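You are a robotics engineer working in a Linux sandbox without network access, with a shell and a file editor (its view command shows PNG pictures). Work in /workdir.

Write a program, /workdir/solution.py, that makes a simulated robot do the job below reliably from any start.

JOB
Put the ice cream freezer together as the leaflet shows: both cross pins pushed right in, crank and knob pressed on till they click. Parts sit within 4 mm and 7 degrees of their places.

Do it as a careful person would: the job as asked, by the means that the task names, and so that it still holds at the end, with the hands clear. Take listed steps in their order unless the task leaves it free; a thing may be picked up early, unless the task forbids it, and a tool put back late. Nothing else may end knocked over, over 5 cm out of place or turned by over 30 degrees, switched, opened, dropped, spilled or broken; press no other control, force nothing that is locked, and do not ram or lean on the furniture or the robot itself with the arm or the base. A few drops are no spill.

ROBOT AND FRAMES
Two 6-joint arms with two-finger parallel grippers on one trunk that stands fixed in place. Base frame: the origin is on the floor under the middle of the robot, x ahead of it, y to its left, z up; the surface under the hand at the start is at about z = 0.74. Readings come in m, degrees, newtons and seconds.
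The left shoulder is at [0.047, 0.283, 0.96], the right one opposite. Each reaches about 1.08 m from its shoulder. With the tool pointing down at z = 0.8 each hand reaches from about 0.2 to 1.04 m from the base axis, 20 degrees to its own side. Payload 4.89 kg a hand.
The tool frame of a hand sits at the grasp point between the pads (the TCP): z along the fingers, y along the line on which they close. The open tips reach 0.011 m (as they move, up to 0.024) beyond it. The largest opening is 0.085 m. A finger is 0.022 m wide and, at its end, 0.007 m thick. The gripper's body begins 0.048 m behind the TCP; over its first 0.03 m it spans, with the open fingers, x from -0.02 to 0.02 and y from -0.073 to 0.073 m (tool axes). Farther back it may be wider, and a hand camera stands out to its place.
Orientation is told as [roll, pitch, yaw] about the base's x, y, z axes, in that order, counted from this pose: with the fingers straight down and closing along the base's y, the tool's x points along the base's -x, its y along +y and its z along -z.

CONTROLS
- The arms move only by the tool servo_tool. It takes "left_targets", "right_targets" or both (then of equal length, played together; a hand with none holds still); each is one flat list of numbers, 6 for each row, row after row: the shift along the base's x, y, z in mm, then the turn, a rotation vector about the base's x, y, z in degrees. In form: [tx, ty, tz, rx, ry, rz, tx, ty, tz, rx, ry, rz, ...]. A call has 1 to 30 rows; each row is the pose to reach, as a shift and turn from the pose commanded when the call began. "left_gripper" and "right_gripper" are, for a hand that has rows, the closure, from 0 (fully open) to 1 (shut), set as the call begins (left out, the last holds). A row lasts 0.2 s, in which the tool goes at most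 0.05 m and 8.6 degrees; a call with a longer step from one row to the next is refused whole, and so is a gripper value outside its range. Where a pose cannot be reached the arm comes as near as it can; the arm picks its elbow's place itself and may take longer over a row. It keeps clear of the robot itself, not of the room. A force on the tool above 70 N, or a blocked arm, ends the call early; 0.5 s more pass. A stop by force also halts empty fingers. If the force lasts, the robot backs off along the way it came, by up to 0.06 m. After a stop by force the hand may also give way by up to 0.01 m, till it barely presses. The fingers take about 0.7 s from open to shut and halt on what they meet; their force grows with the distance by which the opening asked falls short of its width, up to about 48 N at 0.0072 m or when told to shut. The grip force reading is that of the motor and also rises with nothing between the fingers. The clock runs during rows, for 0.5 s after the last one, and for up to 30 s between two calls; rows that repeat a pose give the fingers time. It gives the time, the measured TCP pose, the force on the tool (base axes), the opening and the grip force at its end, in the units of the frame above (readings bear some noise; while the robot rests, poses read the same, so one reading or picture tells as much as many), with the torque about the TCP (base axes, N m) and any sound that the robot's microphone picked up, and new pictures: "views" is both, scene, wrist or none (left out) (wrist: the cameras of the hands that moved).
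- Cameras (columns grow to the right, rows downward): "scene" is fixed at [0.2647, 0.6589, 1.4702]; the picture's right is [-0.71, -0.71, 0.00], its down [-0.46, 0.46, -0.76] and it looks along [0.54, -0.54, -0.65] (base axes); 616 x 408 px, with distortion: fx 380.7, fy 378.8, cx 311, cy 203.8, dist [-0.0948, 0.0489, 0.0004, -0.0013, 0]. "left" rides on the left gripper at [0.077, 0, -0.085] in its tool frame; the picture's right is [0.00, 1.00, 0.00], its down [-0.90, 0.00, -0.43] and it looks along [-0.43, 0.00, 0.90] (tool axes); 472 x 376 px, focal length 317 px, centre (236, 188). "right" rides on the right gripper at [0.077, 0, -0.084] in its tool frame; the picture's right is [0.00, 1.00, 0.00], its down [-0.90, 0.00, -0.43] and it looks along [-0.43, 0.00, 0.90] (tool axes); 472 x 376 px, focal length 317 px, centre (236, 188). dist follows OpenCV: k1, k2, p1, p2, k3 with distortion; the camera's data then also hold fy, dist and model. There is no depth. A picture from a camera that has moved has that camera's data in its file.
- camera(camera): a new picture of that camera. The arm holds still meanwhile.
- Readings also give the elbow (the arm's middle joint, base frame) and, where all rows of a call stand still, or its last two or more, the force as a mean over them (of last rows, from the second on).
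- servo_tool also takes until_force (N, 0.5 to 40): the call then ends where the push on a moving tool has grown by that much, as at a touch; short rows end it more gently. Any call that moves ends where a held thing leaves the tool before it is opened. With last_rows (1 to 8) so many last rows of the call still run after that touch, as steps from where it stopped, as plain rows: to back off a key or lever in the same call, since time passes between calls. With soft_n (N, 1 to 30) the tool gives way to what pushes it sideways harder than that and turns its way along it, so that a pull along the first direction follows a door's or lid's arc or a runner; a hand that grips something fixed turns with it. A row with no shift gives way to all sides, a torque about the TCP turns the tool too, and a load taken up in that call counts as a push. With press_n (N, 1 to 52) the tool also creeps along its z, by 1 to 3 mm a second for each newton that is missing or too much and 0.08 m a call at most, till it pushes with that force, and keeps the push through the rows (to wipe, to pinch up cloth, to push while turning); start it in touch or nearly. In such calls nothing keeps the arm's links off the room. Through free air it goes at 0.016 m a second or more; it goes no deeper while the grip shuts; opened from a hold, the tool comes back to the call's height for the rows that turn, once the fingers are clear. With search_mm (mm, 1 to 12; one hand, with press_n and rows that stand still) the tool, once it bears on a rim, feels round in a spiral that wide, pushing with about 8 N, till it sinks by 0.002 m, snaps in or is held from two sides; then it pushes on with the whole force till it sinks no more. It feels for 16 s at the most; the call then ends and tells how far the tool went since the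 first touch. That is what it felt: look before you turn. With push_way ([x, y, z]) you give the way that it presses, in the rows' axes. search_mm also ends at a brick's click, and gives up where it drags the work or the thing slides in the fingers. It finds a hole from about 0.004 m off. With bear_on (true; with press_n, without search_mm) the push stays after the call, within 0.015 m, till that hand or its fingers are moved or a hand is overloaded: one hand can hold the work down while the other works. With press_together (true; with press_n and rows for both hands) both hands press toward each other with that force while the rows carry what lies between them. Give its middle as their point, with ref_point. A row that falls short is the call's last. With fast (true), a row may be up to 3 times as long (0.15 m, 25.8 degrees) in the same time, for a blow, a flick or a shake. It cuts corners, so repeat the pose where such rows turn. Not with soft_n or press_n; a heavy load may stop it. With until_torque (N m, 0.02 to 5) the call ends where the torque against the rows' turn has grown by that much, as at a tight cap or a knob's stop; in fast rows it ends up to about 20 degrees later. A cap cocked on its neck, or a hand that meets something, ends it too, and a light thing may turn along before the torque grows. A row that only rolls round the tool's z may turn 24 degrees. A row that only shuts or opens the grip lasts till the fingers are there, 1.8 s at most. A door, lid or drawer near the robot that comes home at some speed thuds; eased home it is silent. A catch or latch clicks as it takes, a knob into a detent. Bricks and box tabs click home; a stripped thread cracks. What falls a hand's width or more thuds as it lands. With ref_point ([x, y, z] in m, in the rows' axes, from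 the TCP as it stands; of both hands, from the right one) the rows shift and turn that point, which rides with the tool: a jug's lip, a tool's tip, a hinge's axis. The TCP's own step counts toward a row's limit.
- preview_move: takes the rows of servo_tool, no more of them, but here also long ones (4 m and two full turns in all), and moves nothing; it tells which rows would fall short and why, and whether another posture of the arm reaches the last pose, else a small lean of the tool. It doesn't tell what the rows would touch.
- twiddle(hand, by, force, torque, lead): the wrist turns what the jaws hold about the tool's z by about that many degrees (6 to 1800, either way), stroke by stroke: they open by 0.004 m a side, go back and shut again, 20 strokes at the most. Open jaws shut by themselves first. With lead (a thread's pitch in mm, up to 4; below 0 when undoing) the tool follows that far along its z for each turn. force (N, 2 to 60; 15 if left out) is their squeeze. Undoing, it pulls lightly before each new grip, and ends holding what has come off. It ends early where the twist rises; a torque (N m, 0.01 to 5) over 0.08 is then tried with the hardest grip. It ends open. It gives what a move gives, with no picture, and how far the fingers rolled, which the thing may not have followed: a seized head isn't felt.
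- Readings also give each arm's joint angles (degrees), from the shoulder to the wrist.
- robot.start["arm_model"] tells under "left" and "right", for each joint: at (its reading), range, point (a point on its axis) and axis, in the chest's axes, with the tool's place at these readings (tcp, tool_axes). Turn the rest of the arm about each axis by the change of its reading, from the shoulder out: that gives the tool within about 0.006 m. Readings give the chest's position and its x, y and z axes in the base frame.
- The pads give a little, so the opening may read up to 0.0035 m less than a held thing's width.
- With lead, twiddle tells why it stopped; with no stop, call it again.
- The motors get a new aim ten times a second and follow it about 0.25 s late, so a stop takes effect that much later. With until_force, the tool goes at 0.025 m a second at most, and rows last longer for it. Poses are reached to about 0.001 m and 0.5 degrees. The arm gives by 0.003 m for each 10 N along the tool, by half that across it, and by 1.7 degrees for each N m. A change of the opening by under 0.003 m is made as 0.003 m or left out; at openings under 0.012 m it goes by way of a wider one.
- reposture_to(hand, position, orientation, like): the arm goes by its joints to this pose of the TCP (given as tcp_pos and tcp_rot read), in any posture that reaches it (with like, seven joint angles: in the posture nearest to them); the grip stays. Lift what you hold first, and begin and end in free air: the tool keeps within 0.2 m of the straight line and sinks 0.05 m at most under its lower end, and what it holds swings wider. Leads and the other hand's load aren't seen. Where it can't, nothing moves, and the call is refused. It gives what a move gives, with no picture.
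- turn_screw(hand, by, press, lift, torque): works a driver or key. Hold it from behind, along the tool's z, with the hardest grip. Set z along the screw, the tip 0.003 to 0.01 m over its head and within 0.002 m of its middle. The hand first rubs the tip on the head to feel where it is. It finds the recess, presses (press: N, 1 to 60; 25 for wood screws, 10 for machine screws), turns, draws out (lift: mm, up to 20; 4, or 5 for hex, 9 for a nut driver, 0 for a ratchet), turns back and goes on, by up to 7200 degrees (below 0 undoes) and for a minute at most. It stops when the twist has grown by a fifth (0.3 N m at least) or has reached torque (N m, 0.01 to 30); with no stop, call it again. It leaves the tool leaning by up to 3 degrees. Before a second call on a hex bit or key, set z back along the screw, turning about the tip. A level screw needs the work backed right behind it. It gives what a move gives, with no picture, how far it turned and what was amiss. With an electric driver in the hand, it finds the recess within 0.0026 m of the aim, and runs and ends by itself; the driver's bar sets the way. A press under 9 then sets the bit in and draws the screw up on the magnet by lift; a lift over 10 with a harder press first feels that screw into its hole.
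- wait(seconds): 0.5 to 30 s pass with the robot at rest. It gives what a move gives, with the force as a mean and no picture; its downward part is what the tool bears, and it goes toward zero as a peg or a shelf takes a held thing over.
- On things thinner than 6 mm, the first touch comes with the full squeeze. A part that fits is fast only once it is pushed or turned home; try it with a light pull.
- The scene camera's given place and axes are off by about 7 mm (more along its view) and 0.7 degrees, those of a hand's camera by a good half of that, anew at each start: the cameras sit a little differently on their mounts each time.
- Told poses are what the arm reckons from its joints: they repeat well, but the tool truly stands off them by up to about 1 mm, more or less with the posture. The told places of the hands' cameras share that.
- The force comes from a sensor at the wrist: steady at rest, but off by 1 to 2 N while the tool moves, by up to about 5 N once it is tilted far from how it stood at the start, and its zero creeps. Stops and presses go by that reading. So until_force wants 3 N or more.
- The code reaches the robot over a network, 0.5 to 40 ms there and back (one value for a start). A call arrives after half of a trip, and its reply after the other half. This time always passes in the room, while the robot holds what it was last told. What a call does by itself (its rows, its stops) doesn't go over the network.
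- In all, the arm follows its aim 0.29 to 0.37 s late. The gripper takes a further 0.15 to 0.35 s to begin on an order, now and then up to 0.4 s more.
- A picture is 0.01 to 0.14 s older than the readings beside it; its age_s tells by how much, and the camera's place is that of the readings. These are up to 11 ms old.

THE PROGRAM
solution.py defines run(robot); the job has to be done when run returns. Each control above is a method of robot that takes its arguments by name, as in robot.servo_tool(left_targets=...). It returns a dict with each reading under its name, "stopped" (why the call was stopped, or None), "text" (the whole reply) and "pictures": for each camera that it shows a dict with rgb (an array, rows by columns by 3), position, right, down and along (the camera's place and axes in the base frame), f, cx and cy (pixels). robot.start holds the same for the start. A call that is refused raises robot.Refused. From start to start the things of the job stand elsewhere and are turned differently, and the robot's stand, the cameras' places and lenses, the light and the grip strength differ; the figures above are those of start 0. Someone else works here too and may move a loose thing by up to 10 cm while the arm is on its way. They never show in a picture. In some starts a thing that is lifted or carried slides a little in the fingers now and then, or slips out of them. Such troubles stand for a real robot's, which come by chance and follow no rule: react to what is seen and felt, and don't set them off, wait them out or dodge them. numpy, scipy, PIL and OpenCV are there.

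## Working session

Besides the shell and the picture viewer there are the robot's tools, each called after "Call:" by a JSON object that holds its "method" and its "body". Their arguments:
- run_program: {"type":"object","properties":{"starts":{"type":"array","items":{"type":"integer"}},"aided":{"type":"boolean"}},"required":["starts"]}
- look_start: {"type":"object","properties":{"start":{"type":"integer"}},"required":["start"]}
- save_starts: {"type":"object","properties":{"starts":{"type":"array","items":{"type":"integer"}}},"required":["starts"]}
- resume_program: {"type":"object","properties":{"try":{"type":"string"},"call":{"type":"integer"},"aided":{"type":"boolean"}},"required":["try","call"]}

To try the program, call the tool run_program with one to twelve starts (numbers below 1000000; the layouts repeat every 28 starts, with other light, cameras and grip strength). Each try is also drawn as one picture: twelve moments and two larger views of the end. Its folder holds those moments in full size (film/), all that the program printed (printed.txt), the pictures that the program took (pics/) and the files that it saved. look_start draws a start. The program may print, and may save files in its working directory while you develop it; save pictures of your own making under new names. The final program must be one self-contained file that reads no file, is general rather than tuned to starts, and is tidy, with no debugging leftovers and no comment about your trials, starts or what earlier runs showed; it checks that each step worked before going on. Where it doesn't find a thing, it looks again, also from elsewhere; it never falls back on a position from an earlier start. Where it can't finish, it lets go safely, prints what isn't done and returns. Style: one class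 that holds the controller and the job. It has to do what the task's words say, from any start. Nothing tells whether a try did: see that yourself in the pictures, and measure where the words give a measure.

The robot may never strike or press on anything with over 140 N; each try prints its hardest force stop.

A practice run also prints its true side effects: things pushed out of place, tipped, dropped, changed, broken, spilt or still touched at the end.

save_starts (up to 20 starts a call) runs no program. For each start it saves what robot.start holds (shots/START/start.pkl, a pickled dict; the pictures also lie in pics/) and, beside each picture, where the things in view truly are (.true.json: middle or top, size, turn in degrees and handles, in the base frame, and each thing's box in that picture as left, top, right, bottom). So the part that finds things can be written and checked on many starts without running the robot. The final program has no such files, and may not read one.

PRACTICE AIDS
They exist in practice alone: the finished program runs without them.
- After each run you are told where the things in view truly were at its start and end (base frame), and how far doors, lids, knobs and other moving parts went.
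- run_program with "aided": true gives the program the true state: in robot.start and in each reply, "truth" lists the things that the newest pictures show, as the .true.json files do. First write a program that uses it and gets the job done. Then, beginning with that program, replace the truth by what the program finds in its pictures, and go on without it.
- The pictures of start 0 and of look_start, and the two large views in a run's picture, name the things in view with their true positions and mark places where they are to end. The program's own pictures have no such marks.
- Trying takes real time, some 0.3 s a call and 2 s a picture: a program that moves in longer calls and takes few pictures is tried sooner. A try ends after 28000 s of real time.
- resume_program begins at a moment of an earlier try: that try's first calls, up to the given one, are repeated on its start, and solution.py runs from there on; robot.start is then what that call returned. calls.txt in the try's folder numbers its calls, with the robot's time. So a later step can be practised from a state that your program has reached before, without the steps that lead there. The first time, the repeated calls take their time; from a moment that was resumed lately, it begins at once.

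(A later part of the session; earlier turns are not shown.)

```bash
cd /workdir && cat src/e_job.py
```

```text
# ---------------------------------------------------------------- the job

ORDER = ('can', 'dasher', 'paddle 1', 'paddle 2', 'lid', 'frame', 'pin 1', 'pin 2', 'crank', 'knob')
SURVEY = ((0.60, 0.45, 1.08, 0, 10), (0.58, 0.27, 1.04, -20, 15), (0.60, 0.08, 1.08, 0, 10),
          (0.76, 0.02, 1.05, 70, 0), (0.78, 0.45, 1.05, -75, 0))
SECOND_SURVEY = ((0.70, 0.35, 1.10, 30, 10), (0.75, 0.10, 1.08, -40, 5), (0.55, 0.0, 1.12, 20, 15),
                 (0.80, 0.30, 1.04, 110, 0), (0.65, 0.60, 1.10, -40, 5))
FOUND, SEEN = 0.55, 0.42
BACK, LIFT = 60, 0.03

# How far (mm, degrees) a fit may stray: on the table, in a seat, under closing fingers, pushed or sagging in them.
LOOSE = np.array([10, 10, 0.2, 0.2, 0.2, 10])
SEATED = np.array([1, 1, 0.2, 0.1, 0.1, 3])
GRIPPED = np.array([1.5, 0.2, 0.2, 0.3, 0.3, 3])
SLID = np.array([1, 0.3, 4, 1, 1, 2])
SAGGED = np.array([0.2, 0.2, 4, 0.3, 1, 0.5])

# For each part, in mm out of its seat: where it hovers, is aimed, is steered to and is far enough in to let go.
FITTINGS = {'can': (150, 60, -2, 4), 'dasher': (145, 122, -2, 4), 'paddle': (135, 87, 48, 62), 'lid': (108, 86, -2, 4),
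            'frame': (72, 50, -2, 4), 'pin': (50, 42, -2, 3), 'crank': (48, 25, -1, 8), 'knob': (52, 30, -1, 8)}
GOES_ON = {'dasher': 'can', 'paddle': 'dasher', 'lid': 'dasher', 'frame': 'dasher', 'crank': 'frame', 'knob': 'crank'}
TURNS_FREELY, CLICKS = ('dasher', 'crank'), ('crank', 'knob')


class FreezerAssembly:
    """The controller and the job.

    A step that goes wrong raises RuntimeError and is tried afresh; LookupError ends the job.
    """

    def __init__(self, robot):
        self.robot = robot
        self.reading = robot.start
        self.lens = {hand: inverse(told_pose(robot.start, hand)) @ camera_pose(robot.start['pictures'][hand])
                     for hand in SIDE}
        self.mounting = {hand: np.eye(4) for hand in SIDE}
        self.hand = 'right'
        self.aim = self.tool
        self.load = self.in_hand = self.grasp = self.origin = None
        self.things = {}
        self.table = None
        self.chance = np.random.default_rng(0)
        self.setbacks = 0
        self.clicked = False

    # ---- moving

    @property
    def tool(self):
        return told_pose(self.reading, self.hand)

    @property
    def opening(self):
        return float(np.clip(self.reading[self.hand + '_width'], 0, MAX_OPENING))

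    def listen(self, reply):
        self.clicked |= 'snap' in reply.get('heard', '')
        return reply

    def play(self, poses, opening=None, **options):
        """Runs the poses as rows. Returns whether a touch that was asked for ended them."""
        while poses:
            rows = [difference(T, self.aim) for T in poses[:30]]
            count = next((k for k, row in enumerate(rows) if np.linalg.norm(row[3:]) > 160), len(rows))
            call = {self.hand + '_targets': np.ravel(rows[:count]).tolist(), **options}
            if opening is not None:
                call[self.hand + '_gripper'] = float(np.clip(1 - opening / MAX_OPENING, 0, 1))
            self.reading = self.listen(self.robot.servo_tool(**call))
            stop = self.reading['stopped'] or ''
            error = difference(self.tool, poses[count - 1])
            if any('out of reach' in key for key in self.reading) and np.linalg.norm(error[:3]) > 3:
                stop += ' the arm fell short'
            astray = stop or {'soft_n', 'press_n'} & set(options) or (gap(self.tool, poses[count - 1]) > (1.5, 1)).any()
            self.aim = stepped(poses[count - 1], error if astray else 0.2 * error)
            if self.load:
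                self.load.pose = self.tool @ self.in_hand
            if 'as was asked' in stop:
                return True
            if 'left the tool' in stop and self.load:
                self.check_hold()
            elif stop and 'left the tool' not in stop:
                raise RuntimeError(stop.strip())
            poses, opening = line(self.aim, poses[-1]) if stop else poses[count:], None
        return False

    def go(self, *targets, step=0.02, **options):
        stops = [self.aim, *targets]
        return self.play([T for a, b in zip(stops, stops[1:]) for T in line(a, b, step)] + stops[-1:], **options)

    def set_fingers(self, opening):
        self.play([self.aim] * 4, opening)

    def others(self, *these):
        return [thing for thing in self.things.values() if all(thing is not this for this in these) and not thing.lost]

    @staticmethod
    def cloud(things):
        return np.vstack([np.zeros((0, 3))] + [apply(thing.pose, thing.shape.cloud) for thing in things])

    def route(self, target, opening):
        """The lowest clear way to the target: the poses up and across, and those of the way down."""
        start, hand = self.aim, self.hand
        cloud = self.cloud(self.others(self.load))
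        pivot = apply(self.in_hand, self.load.shape.middle) if self.load else np.zeros(3)
        step = 0.045 if not self.load else 0.015 if self.load.name == 'tub' else 0.03
        if self.load:
            tree, load = cKDTree(cloud), apply(self.in_hand, thinned(self.load.shape.cloud, 1500))

        def room(T):
            nearest = min(hand_clearance(T, opening, cloud), arm_clearance(hand, T, cloud), headroom(T, opening))
            if self.load:
                points = apply(T, load)
                nearest = min(nearest, points[:, 2].min() - TABLE, tree.query(points, distance_upper_bound=ROOMY)[0].min())
            return nearest

        def margin(T):
            if np.linalg.norm((T - start)[:3, 3]) < 0.025 and ends[0][1] < 0.001:
                return -1
            return min(0.015, *(np.clip(least, 0.0005, 0.005) + 0.2 * np.linalg.norm((T - end)[:2, 3]) for end, least in ends))

        def clear(*stops):
            return all(room(T) >= margin(T) for a, b in zip(stops, stops[1:]) for T in line(a, b, 0.02))

        def climb(end, height):
            """Stops from an end up to the height: straight, or first drawing aside from what overhangs it."""
            for size, angle in [(0, 0), *product((0.015, 0.04), range(0, 360, 45))]:
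                foot = shifted(end, size * np.array([cos(angle), sin(angle), 0.5]))
                stops = [end, foot, within_reach(hand, shifted(foot, UP * max(0, height - apply(foot, pivot)[2])))]
                if (size == 0 or np.isfinite(strain(hand, foot))) and clear(*stops):
                    return stops
            return None

        def swept(stops):
            legs = [sweep(hand, a, b, pivot, step) for a, b in zip(stops, stops[1:]) if gap(a, b).max() > 0.1]
            if not all(legs):
                return None
            poses = sum(legs, stops[:1])
            return [T for a, b in zip(poses, poses[1:]) for T in line(a, b, 0.048, 8.2)]

        ends = [(T, 0.7 * room(T) - 0.001) for T in (start, target)]
        far = np.linalg.norm((target - start)[:2, 3]) > 0.06
        lowest = max(apply(start, pivot)[2], apply(target, pivot)[2], TABLE + 0.24 if far and not self.load else 0)
        for rise, detour in product((0, 0.02, 0.04, 0.07, 0.1, 0.14, 0.2), (False, True)):
            up, down = climb(start, lowest + rise), climb(target, lowest + rise)
            if up is None or down is None or (detour and self.load and rise < 0.1):
                continue
            middle = [within_reach(hand, tool_pose((up[-1] + down[-1])[:3, 3] / 2))] * detour
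            across, down = swept(up + middle + down[-1:]), swept(down[::-1])
            if across is not None and down is not None and clear(start, *across):
                return across, down
        raise RuntimeError('no clear way there')

    def travel(self, target, opening=None):
        """Goes to the target on a clear way, feeling for anything unforeseen on the way down."""
        across, down = self.route(target, max(self.opening, opening or 0))
        top = across[-1] if across else self.aim
        if top[2, 3] < target[2, 3] + 0.01 or target[2, 3] > TABLE + 0.3:
            across, down = across + down + [target], []
        self.play(across, opening)
        if self.play(down, opening, until_force=12):
            self.go(top)
            self.review([self.look()])
            raise RuntimeError('something was in the way')

    def park(self):
        self.travel(tool_pose((0.42, 0.6 * SIDE[self.hand], 1.12)), MAX_OPENING)

    def use(self, hand):
        if hand != self.hand:
            self.park()
            self.hand = hand
            self.aim = self.tool

    # ---- looking

    def look(self):
        picture = self.listen(self.robot.camera(camera=self.hand))['pictures'][self.hand]
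        view = make_view(picture, self.hand, camera_pose(picture) @ inverse(self.lens[self.hand]), self.opening)
        mount(view, self.mounting[self.hand])
        return view

    def survey(self, stations):
        views = []
        for hand in sorted(SIDE, key=lambda name: name != self.hand):
            self.use(hand)
            for x, y, z, yaw, tilt in stations:
                self.travel(tool_pose((x, y * SIDE[hand], z), yaw * SIDE[hand], tilt), MAX_OPENING)
                views.append(self.look())
        return views

    def viewpoints(self, point, distance, count):
        """Poses of the working hand from which its camera sees the point, from different sides."""
        cloud, options = self.cloud(self.others()), []
        for yaw, tilt, away in product(range(-150, 151, 25), (-15, 0, 15, 30), (distance, 0.8 * distance)):
            tool = tool_pose((0, 0, 0), yaw, tilt)
            eye = np.array([0.077, 0, -0.085])
            tool = shifted(tool, point - apply(tool, eye + away * np.array([-sin(29), 0, cos(29)])))
            cost = strain(self.hand, tool) + 2 * (away < distance)
            if np.isfinite(cost):
                options.append((cost, yaw, tool, apply(tool, eye)))
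        chosen, yaws = [], []
        for blocked, (_, yaw, tool, eye) in product((False, True), sorted(options, key=lambda o: o[0])):
            if len(chosen) == count or any(abs(yaw - other) < 60 for other in yaws):
                continue
            screens = [thing for thing in self.others() if thing.kind in ('tub', 'can', 'leaflet')]
            if blocked or not any(hidden(thing.shape, *apply(inverse(thing.pose), [eye, point])[:, None])[0]
                                  for thing in screens):
                if min(hand_clearance(tool, MAX_OPENING, cloud), arm_clearance(self.hand, tool, cloud)) > 0.02:
                    chosen.append(tool)
                    yaws.append(yaw)
        return chosen

    def look_at(self, point, distance, count):
        if not self.viewpoints(point, distance, 1):
            self.use('left' if self.hand == 'right' else 'right')
        views = []
        for tool in self.viewpoints(point, distance, count):
            self.travel(tool, MAX_OPENING)
            views.append(self.look())
        return views

    def map_table(self, views):
        """Finds the table top: points on it, each with its distance from the edge."""
        cells = grid((0.3, 1.4), (-1, 1), 0.005)
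        votes = 0
        for view in views:
            spots = pixel(view, project(view, np.c_[cells, np.full(len(cells), TABLE)]))
            votes = votes + view.free[spots] * (view.colours[-1][spots] - 0.45)
        mask = (votes > 0).reshape(-1, len(np.unique(cells[:, 1]))).astype(np.uint8)
        mask = cv2.morphologyEx(mask, cv2.MORPH_OPEN, np.ones((7, 7), np.uint8))
        outlines = cv2.findContours(mask, cv2.RETR_EXTERNAL, cv2.CHAIN_APPROX_SIMPLE)[0]
        if not outlines:
            raise LookupError('the table is not in sight')
        hull = cv2.convexHull(np.vstack([o for o in outlines if len(outlines) == 1 or cv2.contourArea(o) > 400]))
        mask = cv2.fillConvexPoly(np.zeros_like(mask), hull, 1)
        inset = cv2.distanceTransform(mask, cv2.DIST_L2, 5).ravel() * 0.005
        self.table = SimpleNamespace(spots=cells[inset > 0], inset=inset[inset > 0])

    def add(self, name, T, carrier=None):
        """Notes a thing; carrier names what it stands in, if that is not the table."""
        kind = name.split()[0]
        self.things[name] = SimpleNamespace(name=name, kind=kind, shape=shape_of(kind), pose=T, carrier=carrier,
                                            fitted=False, lost=False)

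    def recalibrate(self, views, reaches):
        parts = [thing for thing in self.things.values() if thing.kind not in ('leaflet', 'paddle')]
        for hand in SIDE:
            own = [view for view in views if view.hand == hand]
            self.mounting[hand] = calibrate(own, parts, self.mounting[hand], reaches)
            for view in own:
                mount(view, self.mounting[hand])
        for thing in parts:
            self.relocate(thing, fit(thing.shape, thing.pose, views, self.others(thing)))

    def open_spots(self, kind):
        """Where on the table such a thing can be: the leaflet well in from the edge, the parts not behind it."""
        spots = self.table.spots
        if kind == 'leaflet':
            return spots[self.table.inset > 0.05]
        if 'leaflet' in self.things:
            x, y, _ = apply(inverse(self.things['leaflet'].pose), np.c_[spots, np.full(len(spots), TABLE)]).T
            spots = spots[(abs(x) > 0.22) | (y < 0)]
        return spots

    def discover(self, names, views, least):
        for name in names:
            if name in self.things:
                continue
            kind = name.split()[0]
            rests = shape_of(kind).rests[:None if kind in CLICKS else 1]
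            score, T = search(shape_of(kind), rests, self.open_spots(kind), views, self.others())
            if score > least:
                self.add(name, T)
            if score > least and name == 'holder':
                self.add('paddle 1', T @ mm(0, -28, 14), name)
                self.add('paddle 2', T @ mm(0, 28, 14), name)

    def take_stock(self):
        """Calibrates the cameras and finds the table and all that is on it."""
        rounds = ((('tub', 'leaflet'), 0.4), (('frame', 'can'), 0.5), (('lid', 'holder', 'dasher'), 0.5),
                  (('crank', 'pin 1', 'pin 2', 'knob'), FOUND))
        names = [name for group, _ in rounds for name in group]
        self.use('left')
        views = self.survey(SURVEY)
        for hand in SIDE:
            self.mounting[hand] = rough_mounting([view for view in views if view.hand == hand])
        self.recalibrate(views, (6, 4))
        self.map_table(views)
        for group, least in rounds:
            self.discover(group, views, least)
            self.recalibrate(views, (6, 4, 2.5))
        if any(name not in self.things for name in names):
            second = self.survey(SECOND_SURVEY)
            self.discover(names, second, FOUND)
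            views += second
            self.discover(names, views, 0.4)
            self.recalibrate(views, (4, 2.5))
        missing = [name for name in names if name not in self.things]
        if missing:
            raise LookupError('not found: ' + ', '.join(missing))
        self.find_label(views)

    def find_label(self, views):
        """Turns the tub's model so that its -y side is the labelled one."""
        tub = self.things['tub']
        patch = np.array([[r * cos(a), r * sin(a), z] for a in range(-106, -73, 4)
                          for z in range(52, 82, 4) for r in [78.5 + z * 0.0843]]) / 1000
        votes = 0.0
        for view, (side, sign) in product(views, ((np.eye(4), 1), (turn(z=180), -1))):
            points = apply(tub.pose @ side, patch)
            facing = unit(view.camera[:3, 3] - points.mean(0)) @ -(tub.pose @ side)[:3, 1]
            seen = unobstructed(view, points, self.others(tub)) & (facing > 0.3)
            votes += sign * facing * (seen * (0.6 - view.colours[OAK][pixel(view, project(view, points))])).mean()
        if votes < 0:
            tub.pose = tub.pose @ turn(z=180)
        self.note('label', votes)

    def riders(self, thing):
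        """What stands in or on a thing, and on that in turn."""
        return [rider for other in self.things.values() if other.carrier == thing.name
                for rider in [other] + self.riders(other)]

    def relocate(self, thing, T):
        """Notes a thing's new pose; what it carries goes along."""
        for rider in self.riders(thing):
            rider.pose = T @ inverse(thing.pose) @ rider.pose
        thing.pose, thing.lost = T, False

    def track(self, thing, views, reaches=(9, 5, 2.5)):
        """Refines a thing's pose. Returns whether the pictures show it about there."""
        shape, others = thing.shape, self.others(thing)
        if thing.fitted:
            T, spread = fit(shape, thing.pose, views, others, SEATED, reaches=reaches[1:]), SEATED
        else:
            prior = levelled(shape, thing.pose, TABLE + 0.014 * bool(thing.carrier))
            T, spread = fit(shape, thing.pose, views, others, LOOSE, reaches=reaches, prior=prior), LOOSE
        if thing.kind in TURNS_FREELY and (thing.fitted or shape.period == 180):
            trials = [((T @ turn(z=angle))[:3, :3], apply(T, [shape.anchor])) for angle in range(-90, 90, 6)]
            T = better_match(shape, T, trials, views, others, spread)
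        if thing.kind == 'tub' and (gap(T, thing.pose) > (3, 2)).any():
            places = apply(T, shape.anchor) + grid((-0.009, 0.01), (-0.009, 0.01), 0.003) @ np.eye(2, 3)
            trials = [((T @ turn(z=angle))[:3, :3], places) for angle in range(-34, 35, 2)]
            T = better_match(shape, T, trials, views, others, spread)
        score, amount = agreement(shape, T, views, others)
        self.note('track', thing.name, score, amount, difference(T, thing.pose))
        if amount < 0.1 or score < SEEN:
            return False
        self.relocate(thing, T)
        return True

    def seek(self, thing, views, radius, least=FOUND):
        """Searches the pictures for a thing near where it last was, lying any way on the table."""
        spots = self.open_spots(thing.kind)
        spots = spots[np.linalg.norm(spots - apply(thing.pose, thing.shape.anchor)[:2], axis=1) < radius]
        riders = self.riders(thing)
        score, T = search(thing.shape, thing.shape.rests, spots, views, self.others(thing, *riders))
        self.note('seek', thing.name, score, T)
        if score < (0.6 * least if riders else least):
            return False
        if thing.shape.period == 180 and T[:3, 0] @ thing.pose[:3, 0] < 0:
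            T = T @ turn(z=180)
        self.relocate(thing, T)
        thing.carrier, thing.fitted = None, False
        return not riders or self.track(thing, views)

    def follow(self, thing, views):
        """Like track, for a thing that may have been pushed some way."""
        return (self.track(thing, views) or self.track(thing, views, (20, 14, 9, 5, 2.5))
                or self.seek(thing, views, 0.14))

    def review(self, views, *excepted):
        """Follows loose things that the pictures show to have been moved. Returns whether there were any."""
        moved = False
        for thing in self.others(self.load, self.things['leaflet'], *excepted):
            if not thing.carrier:
                score, amount = agreement(thing.shape, thing.pose, views, self.others(thing))
                if score < 0.35 and amount > (0.15 if thing.kind == 'tub' else 0.5):
                    before = thing.pose
                    thing.lost = not self.follow(thing, views)
                    moved |= thing.lost or gap(thing.pose, before)[0] > 8
        return moved

    def locate(self, thing):
        """Finds a thing that is not where it was, first nearby, then anywhere on the table."""
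        thing.lost = True
        views = self.look_at(np.r_[apply(thing.pose, thing.shape.middle)[:2], TABLE + 0.02], 0.38, 2)
        self.review(views, thing)
        if self.seek(thing, views, 0.25) or not thing.fitted and self.track(thing, views):
            return
        for stations, least in ((SURVEY, FOUND), (SECOND_SURVEY, 0.48)):
            views = self.survey(stations)
            self.review(views, thing)
            if self.seek(thing, views, 2, least):
                return
        raise LookupError(f'the {thing.name} is nowhere in sight')
```

```bash
cd /workdir && cat src/f_job.py
```

```text
    def note(self, *args):
        pass

    # ---- planning

    def seat(self, thing):
        """The pose in which a part belongs, and the direction in which it comes out."""
        tub, can, dasher, frame, crank = (self.things[name].pose for name in ('tub', 'can', 'dasher', 'frame', 'crank'))
        side = -1 if thing.name.endswith('1') else 1
        shaft = apply(dasher, [0, 0, 0.18])

        def on_axis(point, height):
            return pose((*point[:2], tub[2, 3] + height / 1000), tub[:3, :3])

        if thing.kind == 'pin':
            return tub @ mm(88.2 * side, -20.5, 166.3) @ turn(x=-90), -tub[:3, 1]
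        return {'can': tub @ mm(z=14), 'dasher': on_axis(can[:3, 3], 18), 'paddle': dasher @ mm(23.2 * side, 0, 5),
                'lid': on_axis((shaft + can[:3, 3]) / 2, 122), 'frame': on_axis((shaft + tub[:3, 3]) / 2, 158),
                'crank': on_axis((shaft + frame[:3, 3]) / 2, 182.5), 'knob': crank @ mm(66, 0, 9)}[thing.kind], UP

    @staticmethod
    def twins(thing):
        """The turns that leave a part looking the same."""
        turns = [turn(z=angle) for angle in range(0, 360, thing.shape.period or 15)]
        return turns + [T @ mm(z=100) @ turn(x=180) for T in turns if thing.kind == 'paddle']

    def stands(self, thing, keep_clear=(), hand=None):
        """Ways to set a thing down on free spots of the table, each with a cost."""
        shape = thing.shape
        spots, inset = self.table.spots[::3], self.table.inset[::3]
        reach = min(shape.radius, 0.108) if thing.kind == 'tub' else shape.radius
        cloud = self.cloud(self.others(thing) + list(keep_clear))
        room = cKDTree(cloud[:, :2]).query(spots)[0] - reach
        tall = cKDTree(cloud[cloud[:, 2] > TABLE + 0.06, :2]).query(spots)[0] - reach
        costs = (4 * np.linalg.norm(spots - thing.pose[:2, 3], axis=1) + 8 * abs(spots[:, 0] - 0.73) + 2 * abs(spots[:, 1])
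                 + 1.5 * ramp(room, 0.05, 0.01) + 2 * ramp(tall, 0.12, 0.02) + ramp(inset - reach, 0.06, 0.01))
        if hand:
            costs += 10 * ramp(np.linalg.norm(spots - [0.06, 0.42 * SIDE[hand]], axis=1), 0.75, 0.95)
        costs[(room < 0.012) | (inset < min(reach, 0.085) + 0.015)] = np.inf
        stands = []
        for _ in range(8):
            best = costs.argmin()
            if np.isinf(costs[best]):
                break
            for rest, yaw in product(self.rests_for(thing), range(0, 360, 30)):
                T = turn(z=yaw) @ rest
                stands.append((shifted(T, np.r_[spots[best] - apply(T, shape.middle)[:2], TABLE]), costs[best]))
            costs[np.linalg.norm(spots - spots[best], axis=1) < 0.09] = np.inf
        return stands

    def rests_for(self, thing):
        """The ways in which a thing may be set down: as it lies now, or the right way up."""
        now = max(thing.shape.rests, key=lambda rest: rest[2, :3] @ thing.pose[2, :3])
        rests = [now, thing.shape.rests[1 if thing.kind == 'knob' else 0]]
        if thing.kind == 'can' and now[2, 2] < -0.5:
            rests.append(thing.shape.rests[1])
        if thing.kind == 'paddle':
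            return thing.shape.rests[:1]
        return rests[1:] if rests[0] is rests[1] else rests

    def crowding(self, thing, T, hand, grasp, way, cloud):
        """A cost for how near the hand comes to other things when it takes or leaves the part there."""
        tool = T @ grasp.pose
        if way is None:
            poses = [(tool @ mm(z=-back), grasp.opening) for back in np.linspace(0, BACK, 4)]
            poses.append((shifted(tool, UP * LIFT), grasp.width))
        else:
            free, _, short, _ = np.maximum(0, FITTINGS[thing.kind])
            poses = [(shifted(tool, way * short / 1000) @ mm(z=-back), self.release_opening(grasp))
                     for back in np.linspace(0, BACK, 5)]
            poses += [(shifted(tool, way * out / 1000), grasp.width) for out in np.linspace(short, free, 5)]
        need, least = 0.003 if way is None else 0.001, ROOMY
        for place, opening in poses:
            least = min(least, hand_clearance(place, opening, cloud))
            if least < need:
                return np.inf
        if min(arm_clearance(hand, poses[k][0], cloud) for k in (0, 3)) < 0.005:
            return np.inf
        return 3 * ramp(least, 0.012, need) ** 2

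    @staticmethod
    def release_opening(grasp):
        return min(MAX_OPENING, grasp.width + (0.004 if grasp.width == 0.014 else 0.008))

    def plan(self, thing, goals, way=None, stands=(), limit=np.inf):
        """The cheapest way to one of the goals, setting the part down on stands between if need be.

        Goals and stands are (pose, cost). Returns the first move: hand, grasp, target and whether that is a goal.
        """
        grasps, hands = grasps_of(thing.kind), list(SIDE)
        states = [thing.pose] + [T for T, _ in (*goals, *stands)]
        ends, stops = slice(1, 1 + len(goals)), slice(1 + len(goals), None)
        ways = [None] + [way] * len(goals) + [None] * len(stands)
        tools = np.array(states)[:, None] @ np.array([grasp.pose for grasp in grasps])
        widths = np.array([grasp.width for grasp in grasps])
        costs = np.full((len(states), len(hands), len(grasps)), np.inf)
        for s, width in product(range(len(states)), np.unique(widths)):
            usable = np.flatnonzero((widths == width) & (tools[s, :, 2, 2] < -0.3))
            usable = usable[headroom(tools[s, usable], width) > 0.001]
            here, out = tools[s, usable], tools[s, usable]
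            out[:, :3, 3] += UP * LIFT if ways[s] is None else way * FITTINGS[thing.kind][0] / 1000
            for h, hand in enumerate(hands):
                costs[s, h, usable] = np.max([strain(hand, T) for T in (here, out, here @ mm(z=-BACK))], 0)
        costs[0] += [grasp.cost for grasp in grasps] + self.chance.uniform(0, 0.5 * self.setbacks, costs[0].shape)
        costs[0, hands.index(self.hand)] -= 0.3
        costs[stops] += [grasp.cost / 2 for grasp in grasps]
        costs[ends] += np.reshape([cost for _, cost in goals], (-1, 1, 1))
        costs[ends, :, [way is not None and not grasp.final for grasp in grasps]] = np.inf
        costs = costs.reshape(len(states), -1)
        prints = tools[..., :3, :].reshape(len(states), len(grasps), 12) @ np.sqrt(np.arange(2, 14)) + widths
        prints = np.hstack([prints + 10 * h for h in range(len(hands))]) + [[20 * (w is None)] for w in ways]
        tolls = np.array([4 + cost for _, cost in stands])
        unchecked = np.isfinite(costs)
        clouds = [self.cloud(self.others(thing))] * len(states)
        if thing.kind == 'paddle' and way is not None:
            clouds[ends] = [self.cloud(self.others(thing, self.things['dasher']))] * len(goals)
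        while True:
            levels = [(costs[ends].min(0), costs[ends].argmin(0) + 1, None)]
            for _ in range(3 if len(stands) else 0):
                onward = costs[stops] + levels[-1][0]
                via = costs[stops] + (onward.min(1) + tolls)[:, None]
                levels.append((via.min(0), via.argmin(0) + stops.start, onward.argmin(1)))
            totals = costs[0] + np.array([level[0] for level in levels])
            depth, choice = np.unravel_index(totals.argmin(), totals.shape)
            if not totals[depth, choice] < limit:
                return None
            steps, state = [], 0
            for _, targets, onward in levels[depth::-1]:
                steps += [(state, choice), (targets[choice], choice)]
                state = targets[choice]
                choice = None if onward is None else onward[state - stops.start]
            if not any(unchecked[step] for step in steps):
                h, g = divmod(steps[0][1], len(grasps))
                self.note('plan', thing.name, depth, totals.min(), hands[h], tools[0, g], tools[steps[1][0], g])
                return SimpleNamespace(hand=hands[h], grasp=grasps[g], target=states[steps[1][0]], last=depth == 0)
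            for state, choice in steps:
                h, g = divmod(choice, len(grasps))
                if not suits(grasps[g], thing.shape):
                    costs[:, g::len(grasps)] = np.inf
                elif unchecked[state, choice]:
                    same = abs(prints - prints[state, choice]) < 1e-7
                    costs[same] += self.crowding(thing, states[state], hands[h], grasps[g], ways[state], clouds[state])
                    unchecked[same] = False

    def next_move(self, thing, goals, way=None):
        return self.plan(thing, goals, way, limit=6) or self.plan(thing, goals, way, self.stands(thing))

    def poke(self, thing, spot, way, shift=np.zeros(3)):
        """The hand and pose with which the shut fingertips bear on a spot of a thing, against the way."""
        cloud, options = self.cloud(self.others(thing)), []
        for hand, yaw, tilt in product(SIDE, range(-180, 180, 15), range(-45, 46, 15)):
            tool = tool_pose(spot, yaw, tilt)
            edge = -11 * np.sign(np.round(tool[:3, 0] @ way, 3))
            tool = tool @ mm(-edge, 0, -1000 * fingertip(0))
            poses = [tool, shifted(tool, way * 0.02), shifted(tool, UP * 0.03), shifted(tool, shift)]
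            cost = strain(hand, np.array(poses)).max() + (hand != self.hand) + 10 * abs(tool[:3, 1] @ way)
            options.append((cost, len(options), hand, poses))
        for cost, _, hand, poses in sorted(options):
            if np.isfinite(cost) and all(min(hand_clearance(T, 0, cloud), arm_clearance(hand, T, cloud),
                                             headroom(T, 0)) > 0.002 for T in poses):
                return hand, poses[0]
        raise RuntimeError(f'the fingers cannot get at the {thing.name}')

    def work_site(self):
        """Where the tub should stand, label toward the robot, and what is in the way there."""
        tub = self.things['tub']
        places = np.vstack([grid((0.70, 0.83), (-0.16, 0.161), 0.01), tub.pose[:2, 3]])
        costs = ((places[:, 0] - 0.735) / 0.04) ** 2 + (places[:, 1] / 0.07) ** 2
        costs[self.table.inset[cKDTree(self.table.spots).query(places)[1]] < 0.1] = np.inf
        gaps = {}
        for thing in self.others(tub):
            tree = cKDTree(self.cloud([thing])[:, :2])
            gaps[thing.name] = room = np.min([tree.query(places + [0, y])[0] - r
                                              for y, r in ((0, 0.09), (0.088, 0.026), (-0.088, 0.026))], 0)
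            fixed = thing.kind in ('leaflet', 'holder', 'paddle')
            costs += np.where(room < 0.025, 1000 if fixed else 3, 2.5 * ramp(room, 0.09, 0.025))
        stays = tub.pose[1, 0] < -cos(12) and costs[-1] < costs.min() + 1 and min(g[-1] for g in gaps.values()) >= 0.025
        best = -1 if stays else costs[:-1].argmin()
        site = tub.pose if stays else pose((*places[best], TABLE)) @ turn(z=-90)
        return site, [self.things[name] for name, room in gaps.items() if room[best] < 0.025]
```

```bash
cd /workdir && cat src/g_job.py
```

```text
    # ---- handling

    def grip(self, thing, move):
        """Closes the fingers on a thing, unless it turns out to have been moved. Returns whether it is held."""
        self.use(move.hand)
        grasp, planned = move.grasp, thing.pose
        self.travel(within_reach(self.hand, shifted(planned @ grasp.pose @ mm(z=-BACK), UP * 0.1)), MAX_OPENING)
        views = []
        for near in (False, True):
            if near:
                self.travel(thing.pose @ grasp.pose @ mm(z=-BACK), grasp.opening)
            views.append(self.look())
            moved = self.review(views[-1:], thing)
            if not self.track(thing, views[-1:]):
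                self.refind(thing)
                return False
            if moved or abs(apply(thing.pose, thing.shape.corners) - apply(planned, thing.shape.corners)).max() > 0.01:
                return False
        self.track(thing, views, (3, 3, 2.5))
        target = thing.pose @ grasp.pose
        if self.go(target @ mm(z=-BACK), target, until_force=5) and gap(self.tool, target)[0] > 3:
            self.go(target @ mm(z=-BACK))
            raise RuntimeError(f'the fingers met something on the way to the {thing.name}')
        self.set_fingers(0)
        self.note('closed', self.opening * 1000, grasp.width * 1000)
        if abs(self.opening + 0.0007 - grasp.width) > 0.0025:
            self.let_go(grasp.opening)
            raise RuntimeError(f'the fingers missed the {thing.name}')
        view = self.look()
        self.load, self.grasp, self.origin = thing, grasp, SimpleNamespace(**vars(thing))
        self.in_hand = inverse(view.tool) @ thing.pose
        self.in_hand[1, 3] -= apply(self.in_hand, grasp.pivot)[1]
        T = fit(thing.shape, view.tool @ self.in_hand, [view], self.others(thing), GRIPPED, self.grip_frame(view.tool))
        self.note('gripped', agreement(thing.shape, T, [view], self.others(thing))[0], difference(T, view.tool @ self.in_hand))
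        self.in_hand = inverse(view.tool) @ T
        return True

    def pick(self, thing, move):
        """Grips a thing and lifts it. Returns whether it is held."""
        if not self.grip(thing, move):
            return False
        thing.carrier, thing.fitted = None, False
        self.go(shifted(self.aim, UP * LIFT), step=0.01)
        self.measure_load(self.look())
        return True

    def refind(self, thing):
        """Looks for a thing that is not where it was expected."""
        if thing.carrier:
            views = self.look_at(apply(thing.pose, thing.shape.middle), 0.33, 2)
            self.follow(self.things['tub' if thing.fitted else thing.carrier], views)
            if self.track(thing, views):
                return
        self.locate(thing)

    def grip_frame(self, tool):
        """Axes at the held spot: level, along the closing line, and upward."""
        closing = tool[:3, 1]
        level = unit(np.cross(closing, UP))
        return pose(apply(tool @ self.in_hand, self.grasp.pivot), np.stack([level, closing, np.cross(level, closing)], 1))

    def check_hold(self):
        """Notices a part that has slipped out, and where it will have fallen."""
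        thing = self.load
        if self.opening > self.grasp.width - 0.0045 and 'left the tool' not in (self.reading['stopped'] or ''):
            return
        self.load = None
        if np.linalg.norm((thing.pose - self.origin.pose)[:2, 3]) < 0.01:
            vars(thing).update(vars(self.origin))
        elif thing.name in ORDER and thing.kind != 'pin' and np.linalg.norm((thing.pose - self.seat(thing)[0])[:2, 3]) < 0.01:
            self.settle(thing, np.eye(4))
        else:
            thing.lost = True
        self.go(within_reach(self.hand, shifted(self.aim, UP * 0.04)))
        raise RuntimeError(f'the {thing.name} slipped out')

    def measure_load(self, view):
        """Sees whether the held part has slid or turned in the fingers."""
        self.check_hold()
        load, tool = self.load, view.tool
        shape, others, frame = load.shape, self.others(load), self.grip_frame(tool)
        prior = T = tool @ self.in_hand
        overhang = abs(apply(inverse(frame) @ prior, shape.middle)[0])
        swing = np.array([0, 0, 0, 0, min(8, 600 * overhang), 0])
        sagged, spread = SAGGED + swing, SLID + swing
        if load.kind == 'paddle' and overhang < 0.02:
            sagged = spread = np.array([0.1, 0.1, 4, 0.1, 0.1, 0.1])
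        score = steady = agreement(shape, prior, [view], others)[0]
        for freedom, gain in ((sagged, 0.05), (spread, 0.15)):
            guess = fit(shape, prior, [view], others, freedom, frame, (9, 5, 2.5))
            better = agreement(shape, guess, [view], others)[0]
            if better > max(score + gain, 0.45):
                T, score = guess, better
        if score < 0.6:
            slides = grid((-3 * spread[0], 3.1 * spread[0]), (-36, 9), 1.5 * spread[0]) / 1000 @ frame[:3, [0, 2]].T
            turned = [frame @ turn(y=angle) @ inverse(frame) @ prior for angle in np.linspace(-4, 4, 21) * spread[4]]
            T = better_match(shape, T, [(R[:3, :3], apply(R, shape.anchor) + slides) for R in turned],
                             [view], others, spread, frame)
        self.note('load', load.name, steady, *([] if T is prior else [agreement(shape, T, [view], others)[0], difference(inverse(frame) @ T @ mm(*1000 * self.grasp.pivot), inverse(frame) @ prior @ mm(*1000 * self.grasp.pivot))]))
        self.in_hand, load.pose = inverse(tool) @ T, T

    def let_go(self, opening):
        self.load = None
        self.set_fingers(opening)
        self.go(self.aim @ mm(z=-BACK), step=0.015)

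    def set_down(self, T):
        thing = self.load
        self.travel(shifted(T, UP * LIFT) @ inverse(self.in_hand))
        self.measure_load(self.look())
        target = T @ inverse(self.in_hand)
        self.go(shifted(target, UP * 0.012), shifted(target, -UP * 0.004), until_force=8 if thing.kind == 'tub' else 4)
        self.note('set', difference(thing.pose, T))
        self.let_go(self.grasp.opening)
        thing.pose = levelled(thing.shape, T, TABLE)
        thing.lost = not self.follow(thing, [self.look()])

    def drag(self, thing):
        """Draws a thing that the fingers cannot take hold of toward free room."""
        points, middle = apply(thing.pose, thing.shape.cloud), apply(thing.pose, thing.shape.middle)
        spot = points[(points[:, 2] - 0.1 * np.linalg.norm(points - middle, axis=1)).argmax()]
        neighbours, table = cKDTree(self.cloud(self.others(thing))), cKDTree(self.table.spots)
        options = []
        for angle in range(0, 360, 30):
            shift = 0.045 * np.array([cos(angle), sin(angle), 0])
            now, *passing, then = (neighbours.query(points + share * shift)[0].min() for share in (0, 0.3, 0.6, 1))
            inset = self.table.inset[table.query((middle + shift)[:2])[1]]
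            if min(*passing, then) > min(now - 0.001, 0.01) and inset > 0.03 and not thing.carrier:
                merit = min(then, 0.06) + min(inset, 0.08) - 2 * max(0, middle[0] + shift[0] - 0.82)
                options.append((merit + self.chance.uniform(0, 0.01), angle, shift))
        for _, _, shift in sorted(options, reverse=True):
            with suppress(RuntimeError):
                hand, tool = self.poke(thing, spot, UP, shift)
                break
        else:
            thing.lost = True
            raise RuntimeError(f'there is no way to take the {thing.name}')
        tool = shifted(tool, tool[:3, 2] * [0.006, 0.006, 0])
        self.use(hand)
        self.travel(shifted(tool, UP * 0.02), 0)
        self.go(shifted(tool, -UP * 0.007), step=0.004, until_force=3)
        for _ in range(3):
            if self.tool[2, 3] > tool[2, 3] - 0.009:
                self.go(shifted(self.aim, shift / 3), step=0.005, press_n=4, push_way=[0, 0, -1])
        self.go(shifted(self.aim, UP * 0.03))
        thing.pose, thing.lost = shifted(thing.pose, shift), True

    def settle(self, thing, twin):
        """Notes that a part has gone into its seat."""
        thing.pose, thing.fitted = self.seat(thing)[0] @ twin, True
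        thing.carrier = GOES_ON[thing.kind] if thing.kind in ('paddle', 'knob') else 'tub'

    def sight_seat(self, thing, view):
        """Measures the held part and what it goes onto in one picture."""
        self.measure_load(view)
        tub = self.things['tub']
        if not self.track(tub, [view]) and self.review([view]):
            raise RuntimeError('something has been moved')
        if thing.kind in GOES_ON:
            self.track(self.things[GOES_ON[thing.kind]], [view])

    def insert(self, twin):
        """Brings the held part into its seat and lets go."""
        thing = self.load
        free, aim, goal, enough = FITTINGS[thing.kind]
        touch = 3 if thing.kind == 'pin' else 4
        # A paddle leans a little outward, so that the finger passes the dasher's shaft.
        lean = turn(y=(-1.3 if thing.name.endswith('1') else 1.3) * (thing.kind == 'paddle'))

        def tool_at(out, aside=0):
            seat, way = self.seat(thing)
            return shifted(seat @ lean @ twin @ inverse(self.in_hand), (way * out + aside) / 1000)

        def depth():
            return 1000 * (self.tool - tool_at(0))[:3, 3] @ way

        def sideways(offset):
            way = self.seat(thing)[1]
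            return offset - way * (offset @ way)

        def push(to, force, step=0.005):
            return self.go(shifted(self.aim, way * (to - depth()) / 1000), step=step, until_force=force, soft_n=1)

        def work_in():
            if thing.kind == 'pin' and push(32, touch, 0.002):
                return
            for _ in range(3):
                if not push(goal, touch) or depth() < goal + 3 or thing.kind not in ('pin', 'paddle') and depth() > 20:
                    break
            for radius in (1.5, 2.5, 3.5):
                if thing.kind == 'frame' and 2.5 < depth() < 24:
                    self.stir(tool_at(depth(), (self.things['tub'].pose - self.seat(thing)[0])[:3, 3] * [1000, 1000, 0]), radius, 4)
            if thing.kind == 'lid' and depth() < 10:
                self.stir(self.aim, 1, 14)
            if thing.kind not in ('pin', 'paddle', 'lid') and depth() < enough + 2:
                push(goal, 10)

        self.travel(tool_at(free))
        self.sight_seat(thing, self.look())
        self.go(tool_at(free), tool_at(aim), until_force=touch)
        self.clicked = False
        # The arm stops a little beside its aim; each stroke allows for what the last one showed.
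        drift = sideways(1000 * (self.tool - self.aim)[:3, 3])
        for offset in ((0, 0), (0, 0), (0, 0), (1.5, 0), (-1.5, 0), (0, 1.5), (0, -1.5), (3, 0), (-3, 0)):
            view = self.look()
            self.sight_seat(thing, view)
            way = self.seat(thing)[1]
            across = unit(np.cross(way, view.camera[:3, 2]))
            aside = np.array(offset) @ [np.cross(across, way), across]
            self.go(tool_at(aim, aside - drift), until_force=touch)
            work_in()
            self.sight_seat(thing, self.look())
            out = self.distance_out(thing, twin)
            self.note('insert', thing.name, out)
            if out < enough:
                self.settle(thing, twin)
                self.let_go(self.release_opening(self.grasp))
                return
            lead = thing.shape.corners[(apply(thing.pose, thing.shape.corners) @ way).argmin()]
            miss = apply(thing.pose, lead) - apply(self.seat(thing)[0] @ twin, lead)
            drift = np.clip(drift + 0.7 * sideways(1000 * miss - aside), -2, 2)
            self.go(shifted(self.aim, way * max(0, aim - depth()) / 1000), step=0.01)
        self.go(shifted(self.aim, way * (free - aim) / 1000))
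        raise RuntimeError(f'the {thing.name} does not go in')

    def stir(self, centre, radius, force):
        """Presses down while circling, so that an edge that has caught comes free."""
        circle = [shifted(centre, radius / 1000 * np.array([cos(a), sin(a), 0])) for a in range(0, 361, 30)]
        self.play(circle + [centre] * 3, press_n=force, push_way=[0, 0, -1])

    def distance_out(self, thing, twin=np.eye(4)):
        """How far (mm) a part's highest-standing corner is out of its seat."""
        seat, way = self.seat(thing)
        return 1000 * ((apply(thing.pose, thing.shape.corners) - apply(seat @ twin, thing.shape.corners)) @ way).max()

    def standing_out(self, thing, views):
        """How far (mm) the pictures show a fitted part out of its seat; None if they do not show it."""
        seat, way = self.seat(thing)
        shape, others = shape_of('paddle ends') if thing.kind == 'paddle' else thing.shape, self.others(thing)
        spread = SEATED + np.r_[2 * abs(way), 0, 0, 0]
        T = fit(shape, thing.pose, views, others, spread)
        if agreement(shape, T, views, others)[0] < 0.7:
            places = apply(thing.pose, shape.anchor) + np.outer(np.arange(0, FITTINGS[thing.kind][1]) / 1000, way)
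            T = better_match(shape, T, [(T[:3, :3], places)], views, others, spread)
        score, amount = agreement(shape, T, views, others)
        out = 1000 * (apply(T, shape.middle) - apply(seat, shape.middle)) @ way
        self.note('seated', thing.name, score, amount, out)
        if amount < 0.1 or score < SEEN:
            return None
        self.relocate(thing, T)
        return out

    def press(self, thing):
        """Presses a part home with the shut fingertips, the crank and the knob until they click."""
        seat, way = self.seat(thing)
        ends = apply(thing.pose, thing.shape.corners[np.linalg.norm(thing.shape.corners[:, :2], axis=1) < 0.015])
        hand, tool = self.poke(thing, ends[ends @ way > (ends @ way).max() - 0.001].mean(0), way)
        home = shifted(tool, way * ((apply(seat, thing.shape.middle) - apply(thing.pose, thing.shape.middle)) @ way))
        self.use(hand)
        self.travel(shifted(tool, way * 0.02), 0)
        self.go(shifted(home, -way * 0.005), until_force=3 if thing.kind == 'pin' else 6)
        out = 1000 * (self.tool - home)[:3, 3] @ way
        for force in (12, 22, 32, 42, 52):
            if thing.kind in CLICKS and not self.clicked:
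                self.play([self.aim] * 8, press_n=force, push_way=(-way).tolist())
                out = 1000 * (self.tool - home)[:3, 3] @ way
        self.note('pressed', thing.name, out, self.clicked)
        self.go(shifted(self.aim, way * 0.02), step=0.01)
        thing.pose = shifted(thing.pose, (home - tool)[:3, 3] + way * max(0, out) / 1000)
        if out > 2.5 or thing.kind in CLICKS and not self.clicked and self.setbacks < 2:
            raise RuntimeError(f'the {thing.name} is not home yet')
        if thing.kind in CLICKS and not self.clicked:
            print(f'The {thing.name} goes no deeper, but no click was heard.')

    def align(self, thing, views):
        """Turns the dasher or the crank in line with the frame's seats. Returns whether it already is."""
        self.track(thing, views)
        period = thing.shape.period
        error = (difference(thing.pose, self.seat(thing)[0])[5] + period / 2) % period - period / 2
        self.note('align', thing.name, error)
        move = abs(error) > 4.5 and self.plan(thing, [(thing.pose @ turn(z=-error), 0)])
        if move and self.grip(thing, move):
            held = self.tool @ self.in_hand
            self.load = None
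            self.play([held @ turn(z=-angle) @ inverse(self.in_hand) for angle in np.linspace(0, error, 25)])
            self.relocate(thing, thing.pose @ turn(z=-error))
            self.let_go(self.release_opening(self.grasp))
        return not move

    def put_back(self):
        """Sets whatever the hand holds down on a free spot."""
        thing = self.load
        cloud, options = self.cloud(self.others(thing)), [(np.inf, 0, None)]
        for T, cost in self.stands(thing, hand=self.hand) + [(self.origin.pose, 2)] * (not self.origin.carrier):
            drop = max(0, 0.002 - headroom(T @ inverse(self.in_hand), self.grasp.opening))
            T = shifted(T, UP * drop)
            tool = T @ inverse(self.in_hand)
            cost += 200 * drop + max(strain(self.hand, tool), strain(self.hand, shifted(tool, UP * LIFT)))
            if np.isfinite(cost):
                cost += self.crowding(thing, T, self.hand, self.grasp, None, cloud)
                options.append((cost + self.chance.uniform(0, 0.5 * self.setbacks), len(options), T))
        if min(options)[2] is None:
            raise LookupError(f'there is no place to put the {thing.name} down')
        self.set_down(min(options)[2])

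    # ---- steps

    def persist(self, step, *arguments):
        """Repeats a step until it reports success."""
        self.setbacks, shaken = 0, False
        for _ in range(30):
            try:
                if self.load:
                    self.check_hold()
                    self.put_back()
                lost = [thing for thing in self.things.values() if thing.lost]
                if lost:
                    self.locate(lost[0])
                elif shaken:
                    shaken, tub = False, self.things['tub']
                    tub.lost = not self.follow(tub, self.look_at(apply(tub.pose, tub.shape.anchor), 0.38, 2))
                elif step(*arguments):
                    return
            except (RuntimeError, self.robot.Refused) as trouble:
                print(f'Trying again: {trouble}')
                self.setbacks, shaken = self.setbacks + 1, True
                if self.setbacks > 8:
                    break
        raise LookupError('too many attempts')

    def place_tub(self):
        """Stands the tub where both hands can work on it, with its label toward the robot."""
        tub = self.things['tub']
        site, blockers = self.work_site()
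        self.note('site', site[:2, 3], [thing.name for thing in blockers])
        if site is tub.pose:
            self.travel(tool_pose(tub.pose[:3, 3] + [-0.19, 0, 0.21], 0, 25), MAX_OPENING)
            self.find_label([self.look()])
            return site is tub.pose
        for thing in blockers:
            move = self.plan(thing, self.stands(thing, [SimpleNamespace(shape=tub.shape, pose=site)]))
            if move:
                break
        else:
            thing, move = tub, self.next_move(tub, self.stands(tub) if blockers else [(site, 0)])
        if move is None:
            raise RuntimeError('there is no way to take the tub')
        if self.pick(thing, move):
            self.set_down(move.target)
        return False

    def install(self, name):
        """Takes the next step toward having a part in its seat. Returns whether it is seen to be there."""
        thing = self.things[name]
        if thing.fitted:
            views = [self.look()]
            out = self.standing_out(thing, views)
            if out is None:
                views = self.look_at(apply(thing.pose, thing.shape.middle) + UP * 0.05, 0.28, 2)
                self.follow(self.things['tub'], views)
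                out = self.standing_out(thing, views)
            if out is None:
                thing.lost = True
                raise RuntimeError(f'the {name} is not in its seat')
            if thing.kind in CLICKS and not self.clicked or thing.kind in ('paddle', 'pin') and out > 2.5:
                self.press(thing)
                views, out = [self.look()], 0
            if out < 6 or thing.kind in CLICKS:
                turning = [other for other in (thing, self.things[thing.carrier]) if other.kind in TURNS_FREELY]
                return all(self.align(other, views) for other in turning)
        seat, way = self.seat(thing)
        move = self.next_move(thing, [(seat @ twin, 0) for twin in self.twins(thing)], way)
        if move is None:
            self.drag(thing)
        elif self.pick(thing, move):
            if move.last:
                self.insert(inverse(seat) @ move.target)
            else:
                self.set_down(move.target)
        return False

    def inspect(self):
        """Steps back to look at the finished freezer. Returns whether the pins are still right in."""
        tub = self.things['tub']
        self.use('left')
        self.travel(tool_pose(tub.pose[:3, 3] + [-0.24, 0, 0.32], 0, 20), MAX_OPENING)
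        views = [self.look()]
        self.track(tub, views)
        proud = [pin for pin in self.things.values() if pin.kind == 'pin' and (self.standing_out(pin, views) or 0) > 5]
        for pin in proud:
            self.press(pin)
        return not proud

    def give_up(self):
        """Lets go of anything still held and takes the hand clear."""
        troubles = LookupError, RuntimeError, self.robot.Refused
        with suppress(*troubles):
            if self.load:
                self.put_back()
        with suppress(*troubles):
            if self.load:
                self.go(shifted(self.aim, -UP * (self.aim[2, 3] - TABLE)), until_force=5)
                self.let_go(self.grasp.opening)
        with suppress(*troubles):
            self.go(within_reach(self.hand, shifted(self.aim, UP * 0.05)), until_force=12)
            self.park()

    def run(self):
        to_do = list(ORDER)
        try:
            self.take_stock()
            self.persist(self.place_tub)
            while to_do:
                self.persist(self.install, to_do[0])
                to_do.pop(0)
            self.persist(self.inspect)
            print('The freezer is put together.')
        except (LookupError, RuntimeError, self.robot.Refused) as trouble:
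            print(f'Stopped ({trouble}). Not done: {", ".join(to_do) or "the last check"}.')
            self.give_up()


def run(robot):
    FreezerAssembly(robot).run()
```

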